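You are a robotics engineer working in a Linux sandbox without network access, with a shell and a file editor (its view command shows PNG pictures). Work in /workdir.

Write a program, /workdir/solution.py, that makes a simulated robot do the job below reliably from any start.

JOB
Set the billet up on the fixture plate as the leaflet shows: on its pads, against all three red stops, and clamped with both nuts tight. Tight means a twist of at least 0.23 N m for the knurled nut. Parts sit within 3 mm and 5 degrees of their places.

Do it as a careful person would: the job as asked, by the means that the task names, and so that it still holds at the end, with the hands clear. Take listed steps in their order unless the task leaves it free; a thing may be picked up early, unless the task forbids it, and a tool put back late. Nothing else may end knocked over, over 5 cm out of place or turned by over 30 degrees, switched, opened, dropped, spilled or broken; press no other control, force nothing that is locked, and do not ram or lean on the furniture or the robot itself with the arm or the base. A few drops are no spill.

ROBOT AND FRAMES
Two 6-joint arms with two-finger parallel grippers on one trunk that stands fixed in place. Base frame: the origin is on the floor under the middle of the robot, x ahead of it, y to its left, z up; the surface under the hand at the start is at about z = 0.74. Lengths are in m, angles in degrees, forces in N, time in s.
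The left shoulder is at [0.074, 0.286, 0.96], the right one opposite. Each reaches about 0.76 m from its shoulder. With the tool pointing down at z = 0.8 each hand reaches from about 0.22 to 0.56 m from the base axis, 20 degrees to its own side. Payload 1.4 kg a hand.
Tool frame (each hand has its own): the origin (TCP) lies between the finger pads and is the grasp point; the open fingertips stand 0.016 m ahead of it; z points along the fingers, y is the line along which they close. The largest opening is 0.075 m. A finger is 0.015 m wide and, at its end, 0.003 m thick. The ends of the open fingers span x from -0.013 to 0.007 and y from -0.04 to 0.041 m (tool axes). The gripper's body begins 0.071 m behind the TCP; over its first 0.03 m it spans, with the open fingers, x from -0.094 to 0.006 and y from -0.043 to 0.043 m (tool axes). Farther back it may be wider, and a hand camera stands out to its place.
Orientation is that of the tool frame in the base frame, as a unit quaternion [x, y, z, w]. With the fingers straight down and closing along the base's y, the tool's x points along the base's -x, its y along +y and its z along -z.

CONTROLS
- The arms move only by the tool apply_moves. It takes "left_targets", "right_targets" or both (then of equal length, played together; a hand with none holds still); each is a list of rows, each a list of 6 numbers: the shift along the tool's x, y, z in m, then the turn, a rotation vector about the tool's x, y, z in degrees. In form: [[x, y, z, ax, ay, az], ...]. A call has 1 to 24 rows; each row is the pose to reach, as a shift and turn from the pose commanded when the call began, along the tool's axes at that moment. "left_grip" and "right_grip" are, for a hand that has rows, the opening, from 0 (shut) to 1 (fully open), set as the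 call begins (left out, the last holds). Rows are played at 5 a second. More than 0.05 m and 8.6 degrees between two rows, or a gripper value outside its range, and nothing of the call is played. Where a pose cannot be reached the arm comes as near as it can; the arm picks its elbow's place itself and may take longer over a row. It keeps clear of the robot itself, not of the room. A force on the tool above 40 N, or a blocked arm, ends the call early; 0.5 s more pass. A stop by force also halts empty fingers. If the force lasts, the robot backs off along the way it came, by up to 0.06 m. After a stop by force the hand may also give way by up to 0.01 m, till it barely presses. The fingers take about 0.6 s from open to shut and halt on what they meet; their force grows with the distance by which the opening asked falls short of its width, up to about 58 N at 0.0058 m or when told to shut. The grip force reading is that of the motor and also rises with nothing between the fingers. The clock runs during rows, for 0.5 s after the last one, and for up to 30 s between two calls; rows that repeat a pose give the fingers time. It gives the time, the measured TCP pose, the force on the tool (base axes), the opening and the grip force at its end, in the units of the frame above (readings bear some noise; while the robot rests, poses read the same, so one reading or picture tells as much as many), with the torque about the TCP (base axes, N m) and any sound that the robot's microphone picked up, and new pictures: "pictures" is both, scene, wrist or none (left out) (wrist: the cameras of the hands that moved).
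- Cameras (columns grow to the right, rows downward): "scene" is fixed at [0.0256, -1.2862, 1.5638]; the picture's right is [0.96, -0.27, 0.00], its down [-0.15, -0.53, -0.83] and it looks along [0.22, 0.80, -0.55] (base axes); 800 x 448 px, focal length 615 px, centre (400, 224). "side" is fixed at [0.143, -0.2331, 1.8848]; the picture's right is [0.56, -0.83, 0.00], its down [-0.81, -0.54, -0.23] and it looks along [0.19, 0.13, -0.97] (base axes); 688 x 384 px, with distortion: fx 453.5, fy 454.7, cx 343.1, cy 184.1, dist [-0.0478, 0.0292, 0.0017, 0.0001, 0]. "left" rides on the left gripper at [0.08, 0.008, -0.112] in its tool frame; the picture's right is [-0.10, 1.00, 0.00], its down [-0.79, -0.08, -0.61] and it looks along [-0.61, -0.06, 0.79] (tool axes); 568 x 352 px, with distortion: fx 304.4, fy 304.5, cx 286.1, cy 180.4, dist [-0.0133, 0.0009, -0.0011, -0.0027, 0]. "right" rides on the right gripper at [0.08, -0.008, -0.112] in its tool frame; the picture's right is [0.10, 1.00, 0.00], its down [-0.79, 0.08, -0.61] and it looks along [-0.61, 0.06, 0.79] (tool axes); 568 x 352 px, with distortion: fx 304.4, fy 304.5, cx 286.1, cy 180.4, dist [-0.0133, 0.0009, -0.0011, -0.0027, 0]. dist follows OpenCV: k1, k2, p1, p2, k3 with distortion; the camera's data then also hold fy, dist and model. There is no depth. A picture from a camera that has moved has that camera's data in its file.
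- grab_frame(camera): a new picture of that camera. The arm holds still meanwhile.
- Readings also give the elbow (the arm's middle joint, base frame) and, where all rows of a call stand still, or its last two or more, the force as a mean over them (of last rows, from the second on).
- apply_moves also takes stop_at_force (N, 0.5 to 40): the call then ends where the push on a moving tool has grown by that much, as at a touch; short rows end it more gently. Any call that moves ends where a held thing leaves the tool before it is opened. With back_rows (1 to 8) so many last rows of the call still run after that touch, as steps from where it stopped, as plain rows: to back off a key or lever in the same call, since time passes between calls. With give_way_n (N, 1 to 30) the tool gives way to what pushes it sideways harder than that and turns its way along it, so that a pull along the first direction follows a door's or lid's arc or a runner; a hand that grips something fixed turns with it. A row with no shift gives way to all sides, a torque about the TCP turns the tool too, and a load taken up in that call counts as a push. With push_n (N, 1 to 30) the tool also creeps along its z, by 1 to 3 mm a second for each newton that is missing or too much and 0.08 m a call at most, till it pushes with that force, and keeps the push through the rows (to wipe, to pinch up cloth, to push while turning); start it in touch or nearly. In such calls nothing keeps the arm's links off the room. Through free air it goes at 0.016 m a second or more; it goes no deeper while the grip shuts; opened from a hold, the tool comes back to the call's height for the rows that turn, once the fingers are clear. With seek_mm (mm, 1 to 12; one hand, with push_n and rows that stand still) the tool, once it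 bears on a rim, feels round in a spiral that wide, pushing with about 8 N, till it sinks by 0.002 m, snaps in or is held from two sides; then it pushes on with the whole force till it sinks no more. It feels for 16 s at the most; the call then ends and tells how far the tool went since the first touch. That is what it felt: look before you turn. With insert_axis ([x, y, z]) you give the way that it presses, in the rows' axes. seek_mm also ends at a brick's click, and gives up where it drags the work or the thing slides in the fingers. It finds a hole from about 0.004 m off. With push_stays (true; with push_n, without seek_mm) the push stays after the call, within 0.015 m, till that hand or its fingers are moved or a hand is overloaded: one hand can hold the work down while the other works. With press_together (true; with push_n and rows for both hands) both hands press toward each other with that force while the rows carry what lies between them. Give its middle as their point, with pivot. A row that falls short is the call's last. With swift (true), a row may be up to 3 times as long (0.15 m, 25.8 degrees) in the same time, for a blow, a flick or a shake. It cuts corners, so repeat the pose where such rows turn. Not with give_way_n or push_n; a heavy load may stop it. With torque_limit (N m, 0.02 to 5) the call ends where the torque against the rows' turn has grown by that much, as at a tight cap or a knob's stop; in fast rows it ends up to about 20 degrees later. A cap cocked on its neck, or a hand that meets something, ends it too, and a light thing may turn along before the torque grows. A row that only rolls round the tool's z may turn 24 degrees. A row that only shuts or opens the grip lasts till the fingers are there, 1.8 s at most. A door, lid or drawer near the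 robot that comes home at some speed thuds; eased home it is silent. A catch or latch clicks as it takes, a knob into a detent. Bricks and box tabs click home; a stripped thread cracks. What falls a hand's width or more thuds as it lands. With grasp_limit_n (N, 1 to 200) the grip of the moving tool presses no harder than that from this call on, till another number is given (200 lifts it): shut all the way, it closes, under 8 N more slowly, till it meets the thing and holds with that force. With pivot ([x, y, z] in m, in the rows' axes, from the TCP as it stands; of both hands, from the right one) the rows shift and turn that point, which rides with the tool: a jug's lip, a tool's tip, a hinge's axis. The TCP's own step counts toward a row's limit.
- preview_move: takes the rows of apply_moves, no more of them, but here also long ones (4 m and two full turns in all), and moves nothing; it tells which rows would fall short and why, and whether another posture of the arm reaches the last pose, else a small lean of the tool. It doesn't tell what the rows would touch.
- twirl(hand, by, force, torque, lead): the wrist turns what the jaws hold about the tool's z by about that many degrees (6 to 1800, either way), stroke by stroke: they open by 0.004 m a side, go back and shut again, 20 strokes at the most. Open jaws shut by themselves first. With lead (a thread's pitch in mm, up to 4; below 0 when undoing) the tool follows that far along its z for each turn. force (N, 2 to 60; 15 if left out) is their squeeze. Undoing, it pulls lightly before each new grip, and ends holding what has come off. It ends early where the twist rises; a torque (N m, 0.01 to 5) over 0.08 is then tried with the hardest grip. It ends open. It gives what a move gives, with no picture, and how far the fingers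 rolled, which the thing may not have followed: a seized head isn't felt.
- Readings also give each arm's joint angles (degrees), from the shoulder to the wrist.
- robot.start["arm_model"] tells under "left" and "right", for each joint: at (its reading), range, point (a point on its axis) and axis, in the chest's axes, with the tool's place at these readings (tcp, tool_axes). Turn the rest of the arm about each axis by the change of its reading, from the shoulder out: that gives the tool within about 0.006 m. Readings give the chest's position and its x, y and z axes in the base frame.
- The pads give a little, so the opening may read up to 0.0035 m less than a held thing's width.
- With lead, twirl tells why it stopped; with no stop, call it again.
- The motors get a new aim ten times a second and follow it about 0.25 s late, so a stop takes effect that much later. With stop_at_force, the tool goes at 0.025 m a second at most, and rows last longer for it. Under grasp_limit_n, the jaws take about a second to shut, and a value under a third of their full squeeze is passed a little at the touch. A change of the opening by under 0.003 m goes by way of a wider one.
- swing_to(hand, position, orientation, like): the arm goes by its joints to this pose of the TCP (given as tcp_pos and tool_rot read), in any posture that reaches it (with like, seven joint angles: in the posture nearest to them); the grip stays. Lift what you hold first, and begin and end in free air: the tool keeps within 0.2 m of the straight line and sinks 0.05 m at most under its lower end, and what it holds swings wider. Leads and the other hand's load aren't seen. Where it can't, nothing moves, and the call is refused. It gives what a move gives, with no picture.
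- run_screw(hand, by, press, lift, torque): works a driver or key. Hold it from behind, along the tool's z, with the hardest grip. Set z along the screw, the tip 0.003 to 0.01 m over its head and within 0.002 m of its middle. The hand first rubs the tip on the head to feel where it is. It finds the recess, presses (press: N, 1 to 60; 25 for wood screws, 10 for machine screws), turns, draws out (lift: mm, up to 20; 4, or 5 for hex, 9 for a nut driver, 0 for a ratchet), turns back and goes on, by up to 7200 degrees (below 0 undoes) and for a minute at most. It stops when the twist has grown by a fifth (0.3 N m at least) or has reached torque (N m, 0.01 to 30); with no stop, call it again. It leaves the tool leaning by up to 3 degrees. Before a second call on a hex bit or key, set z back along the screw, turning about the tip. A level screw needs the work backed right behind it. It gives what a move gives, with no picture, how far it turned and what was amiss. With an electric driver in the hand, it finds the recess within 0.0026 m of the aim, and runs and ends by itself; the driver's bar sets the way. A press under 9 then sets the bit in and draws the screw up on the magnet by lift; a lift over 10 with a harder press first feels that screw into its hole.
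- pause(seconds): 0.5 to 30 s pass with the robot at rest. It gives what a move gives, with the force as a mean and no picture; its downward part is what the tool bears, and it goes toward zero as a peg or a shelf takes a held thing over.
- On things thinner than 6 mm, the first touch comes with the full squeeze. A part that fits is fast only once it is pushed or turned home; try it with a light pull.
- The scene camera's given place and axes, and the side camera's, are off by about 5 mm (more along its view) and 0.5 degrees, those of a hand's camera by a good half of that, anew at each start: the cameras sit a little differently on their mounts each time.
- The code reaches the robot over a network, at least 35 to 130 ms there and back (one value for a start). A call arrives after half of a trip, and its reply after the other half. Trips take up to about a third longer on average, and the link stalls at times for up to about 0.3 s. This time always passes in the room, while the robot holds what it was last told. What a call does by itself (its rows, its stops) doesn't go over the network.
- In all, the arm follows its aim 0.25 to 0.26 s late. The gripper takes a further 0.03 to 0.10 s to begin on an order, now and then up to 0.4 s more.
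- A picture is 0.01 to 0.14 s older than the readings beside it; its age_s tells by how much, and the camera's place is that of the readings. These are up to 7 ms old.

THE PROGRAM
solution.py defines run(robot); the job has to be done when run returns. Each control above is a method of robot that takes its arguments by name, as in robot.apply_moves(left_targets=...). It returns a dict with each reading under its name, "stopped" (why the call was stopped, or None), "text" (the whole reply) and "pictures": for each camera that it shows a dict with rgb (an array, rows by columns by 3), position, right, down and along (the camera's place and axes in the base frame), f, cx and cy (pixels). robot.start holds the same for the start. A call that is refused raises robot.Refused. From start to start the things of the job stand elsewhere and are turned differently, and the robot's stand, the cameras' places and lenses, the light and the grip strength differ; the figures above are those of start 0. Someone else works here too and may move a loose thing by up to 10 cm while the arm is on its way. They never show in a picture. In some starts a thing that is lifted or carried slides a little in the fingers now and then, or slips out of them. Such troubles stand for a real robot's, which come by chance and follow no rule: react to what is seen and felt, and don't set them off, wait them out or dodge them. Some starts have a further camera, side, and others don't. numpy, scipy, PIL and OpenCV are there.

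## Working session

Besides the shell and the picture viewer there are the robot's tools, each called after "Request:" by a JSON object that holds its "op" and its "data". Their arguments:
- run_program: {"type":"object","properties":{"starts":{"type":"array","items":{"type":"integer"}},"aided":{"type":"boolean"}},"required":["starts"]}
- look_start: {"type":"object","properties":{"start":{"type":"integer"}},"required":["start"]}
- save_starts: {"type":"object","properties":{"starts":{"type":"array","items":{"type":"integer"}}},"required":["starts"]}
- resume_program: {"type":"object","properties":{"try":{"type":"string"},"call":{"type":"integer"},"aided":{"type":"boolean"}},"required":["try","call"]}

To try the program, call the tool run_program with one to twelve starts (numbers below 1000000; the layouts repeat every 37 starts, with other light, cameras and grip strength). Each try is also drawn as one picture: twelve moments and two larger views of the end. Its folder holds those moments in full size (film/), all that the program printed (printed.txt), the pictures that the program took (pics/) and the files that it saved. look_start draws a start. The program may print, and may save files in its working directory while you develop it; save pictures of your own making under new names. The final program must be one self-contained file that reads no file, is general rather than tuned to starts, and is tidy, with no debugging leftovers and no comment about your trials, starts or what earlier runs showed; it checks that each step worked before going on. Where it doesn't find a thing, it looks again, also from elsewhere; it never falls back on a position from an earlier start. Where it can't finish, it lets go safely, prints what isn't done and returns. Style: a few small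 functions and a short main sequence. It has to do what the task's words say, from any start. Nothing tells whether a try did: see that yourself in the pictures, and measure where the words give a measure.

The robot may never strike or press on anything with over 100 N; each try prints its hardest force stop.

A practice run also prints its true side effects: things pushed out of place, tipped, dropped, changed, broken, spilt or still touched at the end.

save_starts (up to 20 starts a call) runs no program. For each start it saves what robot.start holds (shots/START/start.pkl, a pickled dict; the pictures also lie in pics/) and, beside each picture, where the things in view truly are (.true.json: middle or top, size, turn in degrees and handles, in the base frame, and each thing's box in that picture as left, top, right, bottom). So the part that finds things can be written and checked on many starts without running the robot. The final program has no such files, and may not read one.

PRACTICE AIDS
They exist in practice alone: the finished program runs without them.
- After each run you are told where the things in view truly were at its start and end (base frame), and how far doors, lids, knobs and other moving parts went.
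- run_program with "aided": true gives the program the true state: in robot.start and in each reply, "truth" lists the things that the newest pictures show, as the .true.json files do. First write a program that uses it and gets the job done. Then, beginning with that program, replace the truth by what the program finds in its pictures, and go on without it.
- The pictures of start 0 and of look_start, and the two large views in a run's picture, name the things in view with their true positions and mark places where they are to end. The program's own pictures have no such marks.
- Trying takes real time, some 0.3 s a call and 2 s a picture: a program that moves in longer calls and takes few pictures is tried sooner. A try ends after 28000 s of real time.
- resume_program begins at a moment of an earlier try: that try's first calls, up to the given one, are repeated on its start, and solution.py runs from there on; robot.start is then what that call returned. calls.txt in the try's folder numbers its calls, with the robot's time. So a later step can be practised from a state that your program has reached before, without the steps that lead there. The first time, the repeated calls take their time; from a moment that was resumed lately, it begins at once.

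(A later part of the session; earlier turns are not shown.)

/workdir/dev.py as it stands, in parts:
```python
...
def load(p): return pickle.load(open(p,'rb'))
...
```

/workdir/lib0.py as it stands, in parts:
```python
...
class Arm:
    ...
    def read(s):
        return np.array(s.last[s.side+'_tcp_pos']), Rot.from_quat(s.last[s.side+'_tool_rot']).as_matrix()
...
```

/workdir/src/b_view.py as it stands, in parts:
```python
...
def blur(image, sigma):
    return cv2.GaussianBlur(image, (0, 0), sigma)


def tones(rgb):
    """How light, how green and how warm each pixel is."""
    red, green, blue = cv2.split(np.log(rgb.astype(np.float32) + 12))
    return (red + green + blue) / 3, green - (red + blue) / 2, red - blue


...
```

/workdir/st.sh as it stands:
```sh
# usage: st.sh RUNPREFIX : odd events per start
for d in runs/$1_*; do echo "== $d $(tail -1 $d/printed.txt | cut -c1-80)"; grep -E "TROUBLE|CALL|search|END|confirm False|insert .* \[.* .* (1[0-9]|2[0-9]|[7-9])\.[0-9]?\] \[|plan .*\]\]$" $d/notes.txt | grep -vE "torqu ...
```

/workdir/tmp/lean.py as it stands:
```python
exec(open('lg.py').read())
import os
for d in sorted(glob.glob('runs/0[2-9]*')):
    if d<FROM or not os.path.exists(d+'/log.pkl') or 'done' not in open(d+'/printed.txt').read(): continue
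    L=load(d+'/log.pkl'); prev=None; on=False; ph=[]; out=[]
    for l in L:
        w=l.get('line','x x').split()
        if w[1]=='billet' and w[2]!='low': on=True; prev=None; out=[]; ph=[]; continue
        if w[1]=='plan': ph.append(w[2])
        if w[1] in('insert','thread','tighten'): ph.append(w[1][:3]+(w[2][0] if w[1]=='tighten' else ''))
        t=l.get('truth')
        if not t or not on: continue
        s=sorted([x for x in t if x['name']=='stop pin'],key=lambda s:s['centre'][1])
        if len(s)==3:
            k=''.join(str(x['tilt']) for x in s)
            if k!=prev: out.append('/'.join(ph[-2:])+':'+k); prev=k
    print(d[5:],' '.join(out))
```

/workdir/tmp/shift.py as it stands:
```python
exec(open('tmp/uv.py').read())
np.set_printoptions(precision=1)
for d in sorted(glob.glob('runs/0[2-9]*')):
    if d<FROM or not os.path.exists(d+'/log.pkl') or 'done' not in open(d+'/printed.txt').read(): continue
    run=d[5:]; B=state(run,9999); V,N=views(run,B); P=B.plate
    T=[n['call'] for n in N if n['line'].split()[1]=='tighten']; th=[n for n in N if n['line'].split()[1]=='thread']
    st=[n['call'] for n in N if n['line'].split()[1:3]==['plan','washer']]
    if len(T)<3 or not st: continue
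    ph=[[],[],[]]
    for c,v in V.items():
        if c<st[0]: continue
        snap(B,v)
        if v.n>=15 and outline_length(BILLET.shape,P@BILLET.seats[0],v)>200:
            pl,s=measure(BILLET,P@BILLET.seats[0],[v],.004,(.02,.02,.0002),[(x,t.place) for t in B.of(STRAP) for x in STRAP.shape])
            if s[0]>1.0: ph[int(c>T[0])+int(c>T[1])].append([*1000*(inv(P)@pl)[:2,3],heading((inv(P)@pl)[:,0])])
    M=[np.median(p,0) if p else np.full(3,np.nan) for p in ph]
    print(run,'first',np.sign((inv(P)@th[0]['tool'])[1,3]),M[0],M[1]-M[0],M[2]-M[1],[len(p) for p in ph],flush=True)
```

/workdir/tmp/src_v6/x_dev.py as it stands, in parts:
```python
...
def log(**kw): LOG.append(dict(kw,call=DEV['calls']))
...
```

Request:
{"op": "run_program", "data": {"starts": [2006,2012,2013,2014,2015,2016,2017,2018,2019], "aided": true}}

```text
start 2006: the program ran to its end; ended at 2002 s after 923 calls; force stops 0; side effects: none; picture: runs/047_start2006/film.png
truly, at the start (base frame, m): rest pad middle [0.365, 0.377, 0.753], turned 100.0 degrees; rest pad middle [0.424, 0.237, 0.761], turned -99.0 degrees; rest pad middle [0.331, 0.122, 0.753], turned 170.0 degrees; stop pin middle [0.473, 0.353, 0.762], turned 160.0 degrees; stop pin middle [0.348, 0.191, 0.762], turned -7.0 degrees; stop pin middle [0.608, 0.076, 0.762], turned 42.0 degrees; heel pillar middle [0.295, 0.078, 0.769], turned -142.0 degrees; heel pillar middle [0.659, -0.056, 0.769], turned 160.0 degrees; flat billet middle [0.568, -0.003, 0.755], turned 149.0 degrees; strap clamp middle [0.305, -0.28, 0.746], turned -77.0 degrees; clamp washer middle [0.556, -0.338, 0.76], turned -73.0 degrees; strap clamp middle [0.392, -0.25, 0.746], turned 32.0 degrees; clamp washer middle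 [0.573, -0.391, 0.76], turned -73.0 degrees; knurled nut middle [0.549, -0.253, 0.75], turned -73.0 degrees; knurled nut middle [0.322, -0.403, 0.75], turned -50.0 degrees; locator rack middle [0.473, 0.229, 0.75], turned -99.0 degrees
truly, at the end (base frame, m): rest pad middle [0.44, -0.01, 0.764], turned 55.0 degrees; rest pad middle [0.4, -0.01, 0.764], turned -159.0 degrees; rest pad middle [0.42, -0.09, 0.764], turned 95.0 degrees; stop pin middle [0.42, 0.011, 0.774], turned 117.0 degrees; stop pin middle [0.461, -0.03, 0.774], turned -24.0 degrees; stop pin middle [0.46, -0.09, 0.774], turned 27.0 degrees; heel pillar middle [0.42, -0.17, 0.78], turned 113.0 degrees; heel pillar middle [0.42, 0.07, 0.779], turned 100.0 degrees; flat billet middle [0.425, -0.049, 0.793], turned 89.0 degrees; strap clamp middle [0.42, -0.135, 0.814], turned -90.0 degrees; clamp washer middle [0.419, -0.13, 0.822], turned -42.0 degrees; strap clamp middle [0.421, 0.035, 0.814], turned 90.0 degrees; clamp washer middle [0.42, 0.03, 0.822], turned -11.0 degrees; knurled nut middle [0.42, 0.03, 0.835], turned -24.0 degrees; knurled nut middle [0.42, -0.13, 0.835], turned 34.0 degrees; locator rack middle [0.473, 0.229, 0.75], turned -99.0 degrees
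The billet is set up and clamped.
done
923 2023 227

start 2012: the program ran to its end; ended at 1902 s after 885 calls; force stops 0; side effects: none; picture: runs/047_start2012/film.png
truly, at the start (base frame, m): rest pad middle [0.319, 0.212, 0.759], turned -134.0 degrees; rest pad middle [0.277, 0.144, 0.753], turned -175.0 degrees; rest pad middle [0.282, 0.063, 0.753], turned 96.0 degrees; stop pin middle [0.409, 0.283, 0.762], turned 44.0 degrees; stop pin middle [0.235, 0.171, 0.762], turned 51.0 degrees; stop pin middle [0.539, 0.153, 0.762], turned -56.0 degrees; heel pillar middle [0.533, 0.024, 0.769], turned 110.0 degrees; heel pillar middle [0.385, 0.01, 0.769], turned 71.0 degrees; flat billet middle [0.493, -0.283, 0.755], turned 74.0 degrees; strap clamp middle [0.256, -0.532, 0.746], turned -37.0 degrees; clamp washer middle [0.528, -0.402, 0.76], turned -90.0 degrees; strap clamp middle [0.398, -0.445, 0.746], turned -111.0 degrees; clamp washer middle [0.527, -0.458, 0.76], turned -90.0 degrees; knurled nut middle [0.476, -0.404, 0.75], turned 90.0 degrees; knurled nut middle [0.401, -0.553, 0.75], turned -168.0 degrees; washer stand middle [0.528, -0.43, 0.751], turned -90.0 degrees
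truly, at the end (base frame, m): rest pad middle [0.35, -0.11, 0.764], turned 154.0 degrees; rest pad middle [0.37, -0.19, 0.764], turned -130.0 degrees; rest pad middle [0.39, -0.11, 0.764], turned 20.0 degrees; stop pin middle [0.37, -0.089, 0.774], turned -81.0 degrees; stop pin middle [0.41, -0.19, 0.774], turned 80.0 degrees; stop pin middle [0.411, -0.13, 0.774], turned -83.0 degrees; heel pillar middle [0.37, -0.03, 0.78], turned 50.0 degrees; heel pillar middle [0.37, -0.27, 0.779], turned -18.0 degrees; flat billet middle [0.375, -0.149, 0.793], turned 89.0 degrees; strap clamp middle [0.37, -0.066, 0.814], turned 90.0 degrees; clamp washer middle [0.37, -0.071, 0.822], turned -31.0 degrees; strap clamp middle [0.369, -0.237, 0.814], turned -89.0 degrees; clamp washer middle [0.369, -0.23, 0.822], turned -15.0 degrees; knurled nut middle [0.37, -0.23, 0.835], turned 124.0 degrees; knurled nut middle [0.37, -0.07, 0.835], turned -54.0 degrees; washer stand middle [0.526, -0.43, 0.751], turned -90.0 degrees
The billet is set up and clamped.
done
885 1805 171

start 2013: the program ran to its end; ended at 1786 s after 821 calls; force stops 0; side effects: none; picture: runs/047_start2013/film.png
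truly, at the start (base frame, m): rest pad middle [0.256, 0.276, 0.753], turned 99.0 degrees; rest pad middle [0.25, 0.142, 0.753], turned -82.0 degrees; rest pad middle [0.264, 0.069, 0.753], turned -6.0 degrees; stop pin middle [0.295, 0.301, 0.762], turned 42.0 degrees; stop pin middle [0.523, 0.05, 0.762], turned -24.0 degrees; stop pin middle [0.268, -0.061, 0.762], turned -39.0 degrees; heel pillar middle [0.495, 0.15, 0.769], turned -132.0 degrees; heel pillar middle [0.232, 0.032, 0.769], turned -167.0 degrees; flat billet middle [0.524, -0.081, 0.755], turned 124.0 degrees; strap clamp middle [0.299, -0.406, 0.746], turned -120.0 degrees; clamp washer middle [0.528, -0.35, 0.76], turned -118.0 degrees; strap clamp middle [0.408, -0.309, 0.746], turned 153.0 degrees; clamp washer middle [0.502, -0.399, 0.76], turned -118.0 degrees; knurled nut middle [0.514, -0.24, 0.75], turned 175.0 degrees; knurled nut middle [0.41, -0.437, 0.75], turned 8.0 degrees; locator rack middle [0.39, 0.19, 0.75], turned -90.0 degrees
truly, at the end (base frame, m): rest pad middle [0.35, -0.06, 0.764], turned -22.0 degrees; rest pad middle [0.39, -0.06, 0.764], turned -129.0 degrees; rest pad middle [0.37, -0.14, 0.764], turned -37.0 degrees; stop pin middle [0.37, -0.039, 0.774], turned -81.0 degrees; stop pin middle [0.411, -0.08, 0.774], turned -40.0 degrees; stop pin middle [0.41, -0.14, 0.774], turned -55.0 degrees; heel pillar middle [0.37, 0.02, 0.779], turned 153.0 degrees; heel pillar middle [0.37, -0.22, 0.779], turned 87.0 degrees; flat billet middle [0.375, -0.099, 0.793], turned -91.0 degrees; strap clamp middle [0.371, -0.015, 0.814], turned 91.0 degrees; clamp washer middle [0.37, -0.021, 0.822], turned -60.0 degrees; strap clamp middle [0.37, -0.187, 0.814], turned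 -90.0 degrees; clamp washer middle [0.369, -0.18, 0.822], turned -90.0 degrees; knurled nut middle [0.37, -0.18, 0.835], turned -160.0 degrees; knurled nut middle [0.37, -0.02, 0.835], turned 86.0 degrees; washer stand middle [0.514, -0.374, 0.751], turned -118.0 degrees
The billet is set up and clamped.
done
821 1734 189

start 2014: the program ran to its end; ended at 1898 s after 849 calls; force stops 0; side effects: none; picture: runs/047_start2014/film.png
truly, at the start (base frame, m): rest pad middle [0.239, 0.299, 0.753], turned -32.0 degrees; rest pad middle [0.25, 0.141, 0.753], turned -47.0 degrees; rest pad middle [0.286, 0.129, 0.753], turned 13.0 degrees; stop pin middle [0.253, 0.214, 0.762], turned -101.0 degrees; stop pin middle [0.238, 0.103, 0.762], turned 49.0 degrees; stop pin middle [0.406, 0.067, 0.762], turned 65.0 degrees; heel pillar middle [0.466, 0.075, 0.769], turned 81.0 degrees; heel pillar middle [0.586, 0.126, 0.769], turned 36.0 degrees; flat billet middle [0.533, -0.265, 0.755], turned 87.0 degrees; strap clamp middle [0.258, -0.476, 0.746], turned 77.0 degrees; clamp washer middle [0.555, -0.387, 0.76], turned -85.0 degrees; strap clamp middle [0.318, -0.377, 0.746], turned -99.0 degrees; clamp washer middle [0.56, -0.443, 0.76], turned -85.0 degrees; knurled nut middle [0.374, -0.27, 0.75], turned -158.0 degrees; knurled nut middle [0.417, -0.334, 0.75], turned 104.0 degrees; locator rack middle [0.39, 0.19, 0.75], turned -90.0 degrees
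truly, at the end (base frame, m): rest pad middle [0.35, -0.06, 0.764], turned -104.0 degrees; rest pad middle [0.37, -0.14, 0.764], turned -47.0 degrees; rest pad middle [0.39, -0.06, 0.764], turned 14.0 degrees; stop pin middle [0.37, -0.039, 0.774], turned -149.0 degrees; stop pin middle [0.411, -0.08, 0.774], turned 15.0 degrees; stop pin middle [0.411, -0.14, 0.774], turned 48.0 degrees; heel pillar middle [0.37, -0.22, 0.78], turned 122.0 degrees; heel pillar middle [0.37, 0.02, 0.78], turned -24.0 degrees; flat billet middle [0.375, -0.099, 0.793], turned 90.0 degrees; strap clamp middle [0.37, -0.186, 0.814], turned -90.0 degrees; clamp washer middle [0.371, -0.181, 0.822], turned -56.0 degrees; strap clamp middle [0.37, -0.015, 0.814], turned 91.0 degrees; clamp washer middle [0.37, -0.021, 0.822], turned -25.0 degrees; knurled nut middle [0.37, -0.18, 0.835], turned 2.0 degrees; knurled nut middle [0.37, -0.02, 0.835], turned -165.0 degrees; locator rack middle [0.39, 0.19, 0.75], turned -90.0 degrees
The billet is set up and clamped.
done
849 1941 228

start 2015: the program ran to its end; ended at 1924 s after 854 calls; force stops 0; side effects: none; picture: runs/047_start2015/film.png
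truly, at the start (base frame, m): rest pad middle [0.337, 0.329, 0.753], turned 65.0 degrees; rest pad middle [0.305, 0.161, 0.753], turned -91.0 degrees; rest pad middle [0.432, 0.136, 0.761], turned -91.0 degrees; stop pin middle [0.318, 0.058, 0.762], turned -123.0 degrees; stop pin middle [0.292, -0.128, 0.762], turned 61.0 degrees; stop pin middle [0.356, 0.114, 0.762], turned 177.0 degrees; heel pillar middle [0.55, -0.089, 0.75], turned -114.0 degrees; heel pillar middle [0.585, 0.086, 0.769], turned 147.0 degrees; flat billet middle [0.601, -0.17, 0.755], turned 140.0 degrees; strap clamp middle [0.339, -0.449, 0.746], turned 21.0 degrees; clamp washer middle [0.607, -0.372, 0.76], turned -66.0 degrees; strap clamp middle [0.321, -0.363, 0.746], turned 31.0 degrees; clamp washer middle [0.629, -0.423, 0.76], turned -66.0 degrees; knurled nut middle [0.513, -0.333, 0.75], turned -59.0 degrees; knurled nut middle [0.491, -0.491, 0.75], turned 151.0 degrees; locator rack middle [0.484, 0.185, 0.75], turned -91.0 degrees
truly, at the end (base frame, m): rest pad middle [0.4, -0.06, 0.764], turned -26.0 degrees; rest pad middle [0.42, -0.14, 0.764], turned 164.0 degrees; stop pin middle [0.42, -0.039, 0.774], turned -97.0 degrees; stop pin middle [0.46, -0.14, 0.774], turned 46.0 degrees; stop pin middle [0.461, -0.08, 0.774], turned 147.0 degrees; heel pillar middle [0.42, -0.22, 0.78], turned 168.0 degrees; heel pillar middle [0.42, 0.02, 0.78], turned 102.0 degrees; flat billet middle [0.425, -0.099, 0.793], turned -91.0 degrees; strap clamp middle [0.42, -0.186, 0.814], turned -89.0 degrees; clamp washer middle [0.419, -0.181, 0.822], turned -51.0 degrees; strap clamp middle [0.421, -0.016, 0.814], turned 90.0 degrees; clamp washer middle [0.42, -0.021, 0.822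], turned -5.0 degrees; knurled nut middle [0.42, -0.18, 0.835], turned -10.0 degrees; knurled nut middle [0.42, -0.02, 0.835], turned -106.0 degrees; locator rack middle [0.484, 0.185, 0.75], turned -91.0 degrees; washer stand middle [0.616, -0.397, 0.751], turned -66.0 degrees
The billet is set up and clamped.
done
854 1857 222

start 2016: the program ran to its end; ended at 1829 s after 824 calls; force stops 0; side effects: none; picture: runs/047_start2016/film.png
truly, at the start (base frame, m): rest pad middle [0.264, 0.184, 0.753], turned -179.0 degrees; rest pad middle [0.305, 0.187, 0.753], turned 113.0 degrees; rest pad middle [0.252, 0.095, 0.753], turned -172.0 degrees; stop pin middle [0.48, 0.142, 0.762], turned 176.0 degrees; stop pin middle [0.462, -0.039, 0.762], turned -29.0 degrees; stop pin middle [0.565, 0.097, 0.762], turned -174.0 degrees; heel pillar middle [0.51, 0.068, 0.769], turned 106.0 degrees; heel pillar middle [0.521, 0.141, 0.769], turned -150.0 degrees; flat billet middle [0.55, -0.106, 0.755], turned -117.0 degrees; strap clamp middle [0.292, -0.229, 0.746], turned -45.0 degrees; clamp washer middle [0.569, -0.235, 0.76], turned -113.0 degrees; strap clamp middle [0.314, -0.39, 0.746], turned -107.0 degrees; clamp washer middle [0.547, -0.287, 0.76], turned -113.0 degrees; knurled nut middle [0.388, -0.218, 0.75], turned -51.0 degrees; knurled nut middle [0.397, -0.319, 0.75], turned -32.0 degrees; locator rack middle [0.39, 0.29, 0.75], turned -90.0 degrees
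truly, at the end (base frame, m): rest pad middle [0.35, 0.04, 0.764], turned 90.0 degrees; rest pad middle [0.39, 0.04, 0.764], turned 82.0 degrees; rest pad middle [0.37, -0.04, 0.764], turned 172.0 degrees; stop pin middle [0.411, 0.02, 0.774], turned 145.0 degrees; stop pin middle [0.37, 0.061, 0.774], turned 27.0 degrees; stop pin middle [0.411, -0.04, 0.774], turned 155.0 degrees; heel pillar middle [0.37, -0.12, 0.779], turned 60.0 degrees; heel pillar middle [0.37, 0.12, 0.779], turned 134.0 degrees; flat billet middle [0.375, 0.001, 0.793], turned -90.0 degrees; strap clamp middle [0.371, 0.086, 0.814], turned 90.0 degrees; clamp washer middle [0.37, 0.08, 0.822], turned -69.0 degrees; strap clamp middle [0.37, -0.087, 0.814], turned -89.0 degrees; clamp washer middle [0.369, -0.08, 0.822], turned -67.0 degrees; knurled nut middle [0.37, 0.08, 0.835], turned -2.0 degrees; knurled nut middle [0.37, -0.08, 0.835], turned 5.0 degrees; locator rack middle [0.39, 0.29, 0.75], turned -90.0 degrees
The billet is set up and clamped.
done
824 1682 177

start 2017: the program ran to its end; ended at 1793 s after 801 calls; force stops 0; side effects: none; picture: runs/047_start2017/film.png
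truly, at the start (base frame, m): rest pad middle [0.364, 0.316, 0.753], turned 11.0 degrees; rest pad middle [0.34, 0.19, 0.761], turned -90.0 degrees; rest pad middle [0.243, 0.026, 0.753], turned -55.0 degrees; stop pin middle [0.248, -0.172, 0.762], turned -107.0 degrees; stop pin middle [0.57, 0.175, 0.762], turned 36.0 degrees; stop pin middle [0.434, 0.085, 0.762], turned 124.0 degrees; heel pillar middle [0.516, 0.205, 0.769], turned 156.0 degrees; heel pillar middle [0.519, 0.055, 0.769], turned 149.0 degrees; flat billet middle [0.548, -0.083, 0.755], turned 30.0 degrees; strap clamp middle [0.306, -0.513, 0.746], turned -103.0 degrees; clamp washer middle [0.576, -0.359, 0.76], turned -72.0 degrees; strap clamp middle [0.299, -0.381, 0.746], turned 49.0 degrees; clamp washer middle [0.593, -0.412, 0.76], turned -72.0 degrees; knurled nut middle [0.484, -0.201, 0.75], turned -162.0 degrees; knurled nut middle [0.34, -0.282, 0.75], turned 104.0 degrees; locator rack middle [0.39, 0.19, 0.75], turned -90.0 degrees
truly, at the end (base frame, m): rest pad middle [0.39, -0.06, 0.764], turned -34.0 degrees; rest pad middle [0.35, -0.06, 0.764], turned -166.0 degrees; rest pad middle [0.37, -0.14, 0.764], turned -56.0 degrees; stop pin middle [0.41, -0.14, 0.774], turned -122.0 degrees; stop pin middle [0.411, -0.08, 0.774], turned 8.0 degrees; stop pin middle [0.37, -0.039, 0.774], turned 96.0 degrees; heel pillar middle [0.37, 0.02, 0.779], turned 81.0 degrees; heel pillar middle [0.37, -0.22, 0.779], turned 179.0 degrees; flat billet middle [0.375, -0.099, 0.793], turned 89.0 degrees; strap clamp middle [0.371, -0.015, 0.814], turned 90.0 degrees; strap clamp middle [0.37, -0.187, 0.814], turned -89.0 degrees; clamp washer middle [0.37, -0.02, 0.822], turned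 -12.0 degrees; knurled nut middle [0.37, -0.18, 0.835], turned -159.0 degrees; knurled nut middle [0.37, -0.02, 0.835], turned -132.0 degrees; locator rack middle [0.39, 0.19, 0.75], turned -90.0 degrees; washer stand middle [0.582, -0.384, 0.751], turned -72.0 degrees
The billet is set up and clamped.
done
801 1687 177

start 2018: the program ran to its end; ended at 1835 s after 816 calls; force stops 0; side effects: none; picture: runs/047_start2018/film.png
truly, at the start (base frame, m): rest pad middle [0.546, 0.323, 0.753], turned -176.0 degrees; rest pad middle [0.397, 0.215, 0.761], turned -94.0 degrees; rest pad middle [0.31, 0.182, 0.753], turned -54.0 degrees; stop pin middle [0.349, 0.366, 0.762], turned 74.0 degrees; stop pin middle [0.325, 0.221, 0.762], turned 82.0 degrees; stop pin middle [0.591, -0.058, 0.762], turned 122.0 degrees; heel pillar middle [0.665, 0.333, 0.769], turned -154.0 degrees; heel pillar middle [0.604, 0.086, 0.769], turned 135.0 degrees; flat billet middle [0.566, -0.203, 0.755], turned -13.0 degrees; strap clamp middle [0.38, -0.251, 0.746], turned 89.0 degrees; clamp washer middle [0.566, -0.357, 0.76], turned -98.0 degrees; strap clamp middle [0.338, -0.383, 0.746], turned 62.0 degrees; clamp washer middle [0.559, -0.412, 0.76], turned -98.0 degrees; knurled nut middle [0.484, -0.359, 0.75], turned -57.0 degrees; knurled nut middle [0.428, -0.45, 0.75], turned 93.0 degrees; locator rack middle [0.447, 0.212, 0.75], turned -94.0 degrees
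truly, at the end (base frame, m): rest pad middle [0.44, -0.01, 0.764], turned 109.0 degrees; rest pad middle [0.42, -0.09, 0.764], turned -169.0 degrees; rest pad middle [0.4, -0.01, 0.764], turned -69.0 degrees; stop pin middle [0.42, 0.011, 0.774], turned -2.0 degrees; stop pin middle [0.461, -0.03, 0.774], turned 47.0 degrees; stop pin middle [0.46, -0.09, 0.774], turned 121.0 degrees; heel pillar middle [0.42, -0.17, 0.78], turned 131.0 degrees; heel pillar middle [0.42, 0.07, 0.779], turned 90.0 degrees; flat billet middle [0.424, -0.049, 0.793], turned 89.0 degrees; strap clamp middle [0.42, -0.137, 0.814], turned -89.0 degrees; clamp washer middle [0.42, 0.03, 0.822], turned -55.0 degrees; strap clamp middle [0.421, 0.033, 0.814], turned 90.0 degrees; clamp washer middle [0.419, -0.131, 0.822], turned -52.0 degrees; knurled nut middle [0.42, 0.03, 0.835], turned 12.0 degrees; knurled nut middle [0.42, -0.13, 0.835], turned 177.0 degrees; locator rack middle [0.447, 0.212, 0.75], turned -94.0 degrees
The billet is set up and clamped.
done
816 1676 167

start 2019: the program ran to its end; ended at 1936 s after 877 calls; force stops 0; side effects: none; picture: runs/047_start2019/film.png
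truly, at the start (base frame, m): rest pad middle [0.295, 0.311, 0.753], turned -41.0 degrees; rest pad middle [0.34, 0.24, 0.761], turned -90.0 degrees; rest pad middle [0.489, 0.026, 0.753], turned 81.0 degrees; stop pin middle [0.265, 0.139, 0.762], turned -77.0 degrees; stop pin middle [0.512, 0.277, 0.762], turned 65.0 degrees; stop pin middle [0.304, 0.183, 0.762], turned -109.0 degrees; heel pillar middle [0.475, 0.344, 0.769], turned 4.0 degrees; heel pillar middle [0.57, 0.077, 0.769], turned 73.0 degrees; flat billet middle [0.539, -0.147, 0.755], turned -136.0 degrees; strap clamp middle [0.331, -0.465, 0.746], turned 21.0 degrees; clamp washer middle [0.394, -0.312, 0.76], turned -91.0 degrees; strap clamp middle [0.274, -0.378, 0.746], turned -173.0 degrees; clamp washer middle [0.393, -0.368, 0.76], turned -91.0 degrees; knurled nut middle [0.469, -0.278, 0.75], turned 11.0 degrees; knurled nut middle [0.498, -0.388, 0.75], turned 16.0 degrees; locator rack middle [0.39, 0.24, 0.75], turned -90.0 degrees
truly, at the end (base frame, m): rest pad middle [0.35, -0.01, 0.764], turned -132.0 degrees; rest pad middle [0.39, -0.01, 0.764], turned -106.0 degrees; rest pad middle [0.37, -0.09, 0.764], turned 21.0 degrees; stop pin middle [0.41, -0.09, 0.774], turned -94.0 degrees; stop pin middle [0.411, -0.03, 0.774], turned 62.0 degrees; stop pin middle [0.37, 0.011, 0.774], turned -138.0 degrees; heel pillar middle [0.37, 0.07, 0.779], turned -84.0 degrees; heel pillar middle [0.37, -0.17, 0.779], turned 27.0 degrees; flat billet middle [0.375, -0.049, 0.793], turned -91.0 degrees; strap clamp middle [0.371, 0.033, 0.814], turned 90.0 degrees; clamp washer middle [0.371, 0.03, 0.822], turned -63.0 degrees; strap clamp middle [0.37, -0.137, 0.814], turned -90.0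 degrees; clamp washer middle [0.369, -0.13, 0.822], turned -45.0 degrees; knurled nut middle [0.37, -0.13, 0.835], turned 39.0 degrees; knurled nut middle [0.37, 0.03, 0.835], turned 86.0 degrees; washer stand middle [0.391, -0.34, 0.751], turned -91.0 degrees
The billet is set up and clamped.
done
877 1854 177
```

```bash
cd /workdir && cp -r src tmp/src_v7 && bash st.sh 047 140 10; (echo "FROM='runs/047'"; cat tmp/lean.py) | python - 2>&1 | tail -20; (echo "FROM='runs/047'"; cat tmp/shift.py) | python - 2>&1 | tail -20; (echo "FROM='runs/047'"; cat tmp/gap.py) | python - 2>&1 | tail -20; cat tmp/gap.py; grep -h "stroke [12]" runs/047_*/notes.txt | cut -c1-90 | head -60
```

```text
== runs/047_start2006 923 2023 227
205 insert 0 0 [0 0] [-1.1 -0.2 10.5] [ 4. -2.  6.]
276 insert 0 0 [0 0] [-0.7  0.4  9.2] [ 4. -3.  6.]
366 TROUBLE the heel pillar is no longer where it was
374 search 3 []
384 search 7 []
446 search all [(0.6, array([ 0.661, -0.047,  0.769]), 1.0)]
== runs/047_start2012 885 1805 171
183 insert 0 0 [0 0] [ 0.4 -0.5 12.9] [ 2. -3.  6.]
189 insert 0 0 [0 0] [-0.6  0.5 11.8] [ 2. -0.  7.]
197 insert 1 0 [0 0] [-0.4 -1.4 11.6] [-3.  4.  6.]
205 insert -1 0 [0 0] [ 1.5  0.6 12.2] [ 2. -3.  7.]
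212 insert 0 0 [0 0] [-0.4  0.1 11.8] [ 2. -2.  8.]
220 insert 2 0 [0 0] [-0.6 -3.6 12.1] [ 0. -0.  8.]
324 insert 0 0 [0 0] [ 1.8 -0.9 11.6] [ 1. -2.  5.]
683 CALL right hand out of reach, approached as far as the arm can: row 1 (row 1: the arm can't take that pose from this posture; short by 0
== runs/047_start2013 821 1734 189
386 TROUBLE the strap is no longer where it was
394 search 3 [(1.42, array([ 0.293, -0.407,  0.746]), 1.0), (1.29, array([ 0.425, -0.358,  0.746]), 1.0)]
== runs/047_start2014 849 1941 228
98 plan pad left (-95, -90, 0, False) 0.2 11.2 [[0.24, 0.02, 0.75], [-0.0, -1.0, 0.0]]
407 CALL heard: thud | stopped in row 18 (right hand): the held thing left the tool; the commanded pose is now the measured one
409 TROUBLE the right arm was stopped on its way: stopped in row 18 (right hand): the held thing left the tool; the commanded pose is now th
417 search 3 [(1.28, array([ 0.314, -0.382,  0.746]), 1.0), (0.98, array([ 0.311, -0.449,  0.746]), 1.0)]
530 insert 0 0 [0 0] [1.1 0.9 7.7] [-0.  1.  2.]
== runs/047_start2015 854 1857 222
326 plan heel pillar right (-80, 0, 0, False) 1.7 12.2 [[0.3, 0.14, 0.75], [-0.0, -1.0, 0.0]]
== runs/047_start2016 824 1682 177
== runs/047_start2017 801 1687 177
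== runs/047_start2018 816 1676 167
== runs/047_start2019 877 1854 177
244 insert 0 0 [0 0] [ 1.2 -1.2 13.5] [ 2. -2.  6.]
253 insert 0 0 [0 0] [ 0.9  0.4 12.5] [-0. -1.  6.]
258 insert 1 0 [0 0] [ 2.1 -0.3 12.4] [ 2. -2.  6.]
672 TROUBLE the nut is no longer where it was
682 search 3 [(1.23, array([ 0.47 , -0.283,  0.75 ]), 1.0), (0.97, array([0.373, 0.026, 0.835]), 1.0)]
047_start2006 :243 thr/tigl:033
047_start2012 :044 thr/tigr:034 tigr/tigr:024
047_start2013 :334 thr/tigr:224 thr/tigr:014
047_start2014 :143
047_start2015 :133 thr/tigr:033
047_start2016 :444 thr/tigl:434 thr/tigr:424
047_start2017 :344 thr/tigr:124 thr/tigr:024
047_start2018 :233 thr/tigl:023 thr/tigr:014
047_start2019 :343 washer/ins:333 thr/tigr:233 thr/tigr:134
047_start2006 first 1.0 [ 5.3  1.2 89.8] [-0.5 -0.1 -0.2] [ 0.1 -0.2 -0. ] [6, 2, 2]
047_start2012 first 1.0 [ 5.   1.3 89. ] [ 0.2 -0.2  0.1] [-0.7 -0.1 -0.8] [8, 3, 4]
047_start2013 first 1.0 [ 5.2  1.1 90.1] [-0.1 -0.2 -0.4] [-0.7  0.2 -0.4] [9, 2, 4]
047_start2014 first 1.0 [ 5.   0.7 89.4] [ 0.1 -0.5  0.2] [-0.1  0.2 -0.5] [8, 4, 3]
047_start2015 first 1.0 [ 5.   1.1 89.7] [ 0.2 -0.4 -0.4] [-0.4  0.1 -0.2] [6, 2, 3]
047_start2016 first 1.0 [ 5.2  1.1 90. ] [-0.2  0.3  0. ] [-0.4 -0.1 -0.5] [10, 3, 3]
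047_start2017 first 1.0 [ 5.3  0.9 89.5] [-0.4  0.   0.2] [-0.2  0.1 -0.5] [8, 3, 4]
047_start2018 first 1.0 [ 5.1  0.9 89.8] [-0.4 -0.2 -0.1] [-0.3  0.4 -0.4] [5, 3, 4]
047_start2019 first 1.0 [ 5.5  1.  89.8] [-0.2  0.6 -0.1] [-0.1 -0.4 -0.5] [6, 3, 5]
047_start2006 (array([0., 0., 0.]), [2, 4, 3], 90.0) (array([-0.3, -0.3, -0.1]), [0, 3, 3], 89.0)
047_start2012 (array([-0.3, -0.3, -0.1]), [0, 4, 4], 89.0) (array([-0.3, -0.3, -0.1]), [0, 2, 4], 89.0)
047_start2013 (array([-0., -0.,  0.]), [3, 3, 4], 90.0) (array([-0.3, -0.3, -0.1]), [0, 1, 4], 89.0)
047_start2014 (array([ 0.7, -0.3, -0.1]), [1, 4, 3], 89.0) (array([ 0.7, -0.3, -0.1]), [1, 4, 3], 89.0)
047_start2015 (array([0., 0., 0.]), [1, 3, 3], 90.0) (array([-0.3, -0.3, -0.1]), [0, 3, 3], 89.0)
047_start2016 (array([-0., -0.,  0.]), [4, 4, 4], 90.0) (array([-0., -0.,  0.]), [4, 2, 4], 90.0)
047_start2017 (array([-0., -0.,  0.]), [3, 4, 4], 90.0) (array([-0.3, -0.3, -0.1]), [0, 2, 4], 89.0)
047_start2018 (array([0., 0., 0.]), [2, 3, 3], 90.0) (array([ 0.7,  0.7, -0.1]), [0, 1, 4], 89.0)
047_start2019 (array([-0., -0.,  0.]), [3, 4, 3], 90.0) (array([-0.3, -0.3, -0.1]), [1, 3, 4], 89.0)
[-0.  -0.2 -0.1] [0.4 0.3 0. ]
exec(open('lg.py').read())
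np.set_printoptions(precision=1)
import os
def gaps(last):
    b=last['flat billet'][0]; c=np.array(b['centre']); R=turn('z',(b['yaw']%180)-90)
    out=[]
    for s in sorted(last['stop pin'],key=lambda s:s['centre'][1]):
        p=(np.array(s['centre'])-c)@R*1000
        out.append(max(p[0]-28,p[1]-52)-8)
    return np.array(out),[s['tilt'] for s in sorted(last['stop pin'],key=lambda s:s['centre'][1])],b['yaw']%180
G=[]
for d in sorted(glob.glob('runs/0[2-9]*')):
    if d<FROM or not os.path.exists(d+'/log.pkl') or 'done' not in open(d+'/printed.txt').read(): continue
    L=load(d+'/log.pkl'); last={}; first=None
    for l in L:
        t=l.get('truth')
        if 'plan heel' in l.get('line','') and first is None and 'flat billet' in last: first=gaps(last)
        if not t: continue
        for nm in set(x['name'] for x in t):
            xs=[x for x in t if x['name']==nm]
            if len(xs)>={'flat billet':1,'rest pad':3,'stop pin':3}.get(nm,2): last[nm]=xs
    if 'stop pin' in last: print(d[5:],first,gaps(last)); G.append(gaps(last)[0])
print(np.mean(G,0),np.std(G,0))
728 stroke 1 50 [2.8 0.2 0. ] [-0.16, 0.03, -0.07] 0.0278
735 stroke 2 4 [2.7 0.2 0.4] [-0.14, -0.02, -0.23] 0.029
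866 stroke 1 17 [-0.3  4.2 -0.6] [-0.12, -0.35, -0.04] 0.0287
872 stroke 2 8 [-0.   3.   0.8] [-0.1, -0.21, -0.08] 0.0275
889 stroke 1 8 [-0.5  3.7  0. ] [-0.13, -0.2, 0.0] 0.0275
894 stroke 2 9 [-0.7  3.5 -0.2] [-0.09, -0.14, 0.0] 0.0275
909 stroke 1 3 [2.4 0.3 2.5] [-0.27, -0.16, -0.04] 0.029
916 stroke 2 3 [ 3.5  0.5 -0.8] [0.18, 0.08, -0.33] 0.0287
690 stroke 1 21 [-1.5  7.9  0.2] [-0.03, -0.19, -0.03] 0.0278
697 stroke 2 6 [-1.3  3.6 -1.7] [-0.1, -0.13, -0.23] 0.0289
830 stroke 1 54 [ 1.1  3.6 -1.3] [-0.1, -0.2, 0.06] 0.0285
836 stroke 2 11 [-0.1  4.5 -0.8] [-0.16, -0.27, -0.16] 0.0278
854 stroke 1 3 [-1.7  4.1  0.9] [-0.14, 0.07, -0.36] 0.0289
861 stroke 2 4 [-1.7  4.  -0.5] [-0.12, -0.08, -0.18] 0.0289
873 stroke 1 11 [ 0.3  3.1 -0.1] [-0.18, -0.15, 0.07] 0.0278
878 stroke 2 13 [ 0.4  3.4 -0.8] [-0.09, -0.06, 0.01] 0.0278
639 stroke 1 47 [-0.8  2.2 -1.2] [-0.06, -0.29, -0.09] 0.0288
644 stroke 2 4 [-1.6  1.8 -0.2] [-0.15, 0.05, -0.21] 0.0277
770 stroke 1 46 [0.5 3.  0.5] [-0.16, -0.15, -0.05] 0.0281
775 stroke 2 8 [-0.1  4.2 -0.5] [-0.2, -0.2, -0.04] 0.0277
791 stroke 1 7 [-1.4  1.9  1.7] [-0.1, 0.02, -0.18] 0.0281
797 stroke 2 10 [-2.1  3.6 -1.4] [-0.02, -0.27, -0.1] 0.0277
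809 stroke 1 9 [-0.4  4.6  0.5] [-0.04, -0.3, 0.0] 0.0277
814 stroke 2 10 [-0.5  5.  -0.1] [-0.08, -0.24, -0.07] 0.0277
661 stroke 1 13 [-1.7  2.2  0.3] [0.24, -0.46, 0.01] 0.0288
666 stroke 2 5 [-2.1  2.9 -0.9] [-0.04, -0.17, -0.04] 0.0277
796 stroke 1 14 [-0.9  4.4 -0.2] [-0.09, -0.25, 0.1] 0.0288
801 stroke 2 4 [-0.9  3.2 -0.3] [-0.06, -0.24, 0.05] 0.0277
818 stroke 1 7 [-0.6  3.   1.3] [0.0, -0.4, -0.03] 0.0277
823 stroke 2 8 [-0.8  4.1  1.3] [0.01, -0.27, -0.08] 0.0277
835 stroke 1 8 [-1.4  3.1 -0.4] [-0.07, -0.18, -0.1] 0.0277
841 stroke 2 9 [-1.7  3.3 -0.7] [0.07, -0.14, -0.04] 0.0277
663 stroke 1 15 [ 0.2  1.2 -1. ] [0.01, -0.16, -0.06] 0.0278
669 stroke 2 5 [-0.2  1.4  0.5] [0.17, -0.31, -0.24] 0.0288
802 stroke 1 8 [ 0.2  4.4 -1.6] [-0.06, -0.23, -0.01] 0.029
808 stroke 2 4 [0.4 3.6 0.7] [0.01, -0.13, -0.06] 0.0281
825 stroke 1 5 [ 0.6 -0.4 -0.3] [0.21, -0.34, -0.26] 0.0288
830 stroke 2 3 [-0.6  1.3 -0.4] [-0.02, -0.18, -0.35] 0.029
842 stroke 1 3 [-0.3  2.9 -0.3] [-0.13, -0.21, -0.15] 0.0278
847 stroke 2 4 [-0.2  2.5 -0.4] [-0.1, -0.06, -0.16] 0.0278
627 stroke 1 35 [ 2.3  1.4 -0.2] [-0.33, -0.2, -0.06] 0.0288
632 stroke 2 16 [ 2.6  2.1 -0.6] [-0.14, 0.02, -0.21] 0.0276
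769 stroke 1 43 [ 0.2  4.  -1. ] [-0.03, -0.27, -0.1] 0.0289
775 stroke 2 11 [-0.9  3.4 -1.7] [0.1, -0.25, 0.02] 0.0288
792 stroke 1 3 [-0.8  2.4  0.2] [-0.08, -0.07, -0.23] 0.0278
797 stroke 2 3 [-1.2  3.4  0.5] [-0.11, 0.08, -0.23] 0.0276
811 stroke 1 4 [1.2 1.4 0.6] [-0.08, 0.16, -0.2] 0.0289
817 stroke 2 3 [1.6 2.  0.7] [-0.07, 0.12, -0.21] 0.0289
618 stroke 1 41 [-0.4  2.7 -1. ] [-0.11, -0.18, -0.01] 0.0289
623 stroke 2 5 [-0.4  2.6 -1.3] [-0.16, 0.02, -0.17] 0.0289
748 stroke 1 42 [0.3 3.4 1. ] [-0.2, -0.22, -0.07] 0.0285
753 stroke 2 7 [-0.1  2.2 -1.5] [-0.14, -0.42, -0.1] 0.0277
771 stroke 1 3 [-0.6  2.5 -1.8] [-0.15, 0.09, -0.16] 0.0289
777 stroke 2 2 [-1.2  3.   0.4] [-0.03, 0.01, -0.13] 0.0285
789 stroke 1 7 [0.2 3.9 0.8] [-0.01, -0.34, -0.01] 0.0277
794 stroke 2 8 [0.3 3.8 0.1] [-0.15, -0.03, -0.08] 0.0277
623 stroke 1 39 [ 2.8  0.4 -0.7] [-0.15, -0.06, -0.09] 0.0284
628 stroke 2 3 [ 0.5  0.5 -2. ] [-0.01, -0.03, 0.02] 0.0281
759 stroke 1 13 [-0.7  3.7  0.8] [-0.1, -0.27, -0.08] 0.0288
764 stroke 2 6 [-0.7  2.8 -0.3] [-0.11, -0.16, -0.14] 0.0277
```

```bash
cd /workdir && cat > tmp/x.py <<'E'
exec(open('lg.py').read())
import re,json
rows={}
for d in glob.glob('shots/*')+glob.glob('runs/0[2-9]*_start*'):
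    s=int(re.findall(r'(\d+)$',d)[0])
    for side in('left','right'):
        f=f'{d}/pics/000_{side}.png'
        if (s,side) in rows or not glob.glob(f): continue
        rgb=cv2.imread(f)[:,:,::-1].copy()
        px=np.dstack(tones(cv2.blur(rgb,(5,5))))[10:140:2,20:550:2].reshape(-1,3)
        m=px[:,1]>np.percentile(px[:,1],75)-0.03
        t=np.median(px[m],0)
        g=np.log(rgb.astype(np.float32)+12); hp=g-blur(g,1.5)
        noise=np.median(np.abs(hp[10:140:2,20:550:2].reshape(-1,3)[m]))*1.48
        l=tones(rgb)[0][130:260]
        a=np.abs(cv2.Sobel(l,-1,1,0)); b=np.abs(cv2.Sobel(blur(l,2),-1,1,0)); k=b>np.percentile(b,99.3)
        sharp=np.median(cv2.dilate(a,np.ones((1,5)))[k]/b[k])
        rows[s,side]=(*t,noise,sharp)
K=list(rows); A=np.array([rows[k] for k in K])
ran={int(re.findall(r'(\d+)$',d)[0]) for d in glob.glob('runs/0[2-9]*_start*')}
for j,n in enumerate(['light','green','warm','noise','sharp']):
    o=np.argsort(A[:,j]); f=lambda i:f"{K[i][0]}{K[i][1][0]}{'*' if K[i][0] in ran else ''}:{A[i,j]:.3f}"
    print(n,'med %.3f'%np.median(A[:,j]),'\n  lo',*map(f,o[:7]),'\n  hi',*map(f,o[::-1][:7]))
G=[]
for d in sorted(glob.glob('runs/04[27]_*')+glob.glob('runs/03[0-4]_*')):
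    try: L=load(d+'/log.pkl')
    except: continue
    G.append((round(np.percentile([max(l['raw']['left_grip_force'],l['raw']['right_grip_force']) for l in L if 'raw' in l],95),1),d[5:]))
G.sort(); print(G[:5],G[-3:])
E
python - < tmp/x.py
```

```text
light med 4.915 
  lo 23l*:4.458 23r*:4.477 3057l:4.522 3003l:4.565 1007l*:4.587 3066l:4.591 44l*:4.597 
  hi 2006l*:5.380 3046r:5.261 3010r:5.254 1004r*:5.233 39r*:5.233 3016r:5.225 2005r*:5.208
green med 0.110 
  lo 3020r:0.022 3025l:0.031 3062l:0.037 28l*:0.045 3057l:0.050 3028l:0.052 31l*:0.055 
  hi 3029l:0.149 1000l*:0.146 3071r:0.144 3003r:0.144 52l*:0.142 2019r*:0.139 3052l:0.138
warm med -0.026 
  lo 3018l:-0.209 3028r:-0.184 1007l*:-0.178 2014l*:-0.175 2011r*:-0.168 2011l*:-0.156 1007r*:-0.155 
  hi 3r*:0.174 31l*:0.160 3063r:0.141 2019r*:0.140 3023l:0.120 3051r:0.105 3036r:0.102
noise med 0.012 
  lo 3025l:0.005 3075r:0.006 3030r:0.007 3062l:0.007 3038l:0.007 24r*:0.007 3026r:0.007 
  hi 44l*:0.027 3057l:0.025 23r*:0.025 3066r:0.024 3066l:0.024 1005r*:0.022 3037r:0.022
sharp med 2.529 
  lo 3070r:1.939 63l*:1.958 3074r:1.969 64r*:1.985 3077r:1.995 3004l:1.995 3075l:1.995 
  hi 3003r:3.197 3050r:3.142 1000r*:3.107 31l*:3.092 80r*:3.091 3063l:3.089 1008r*:3.086
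[(0.2, '042_start2006'), (50.3, '031_start21'), (50.3, '031_start25'), (50.3, '031_start32'), (50.3, '032_start36')] [(60.3, '034_start2'), (60.3, '047_start2012'), (60.3, '047_start2014')]
```

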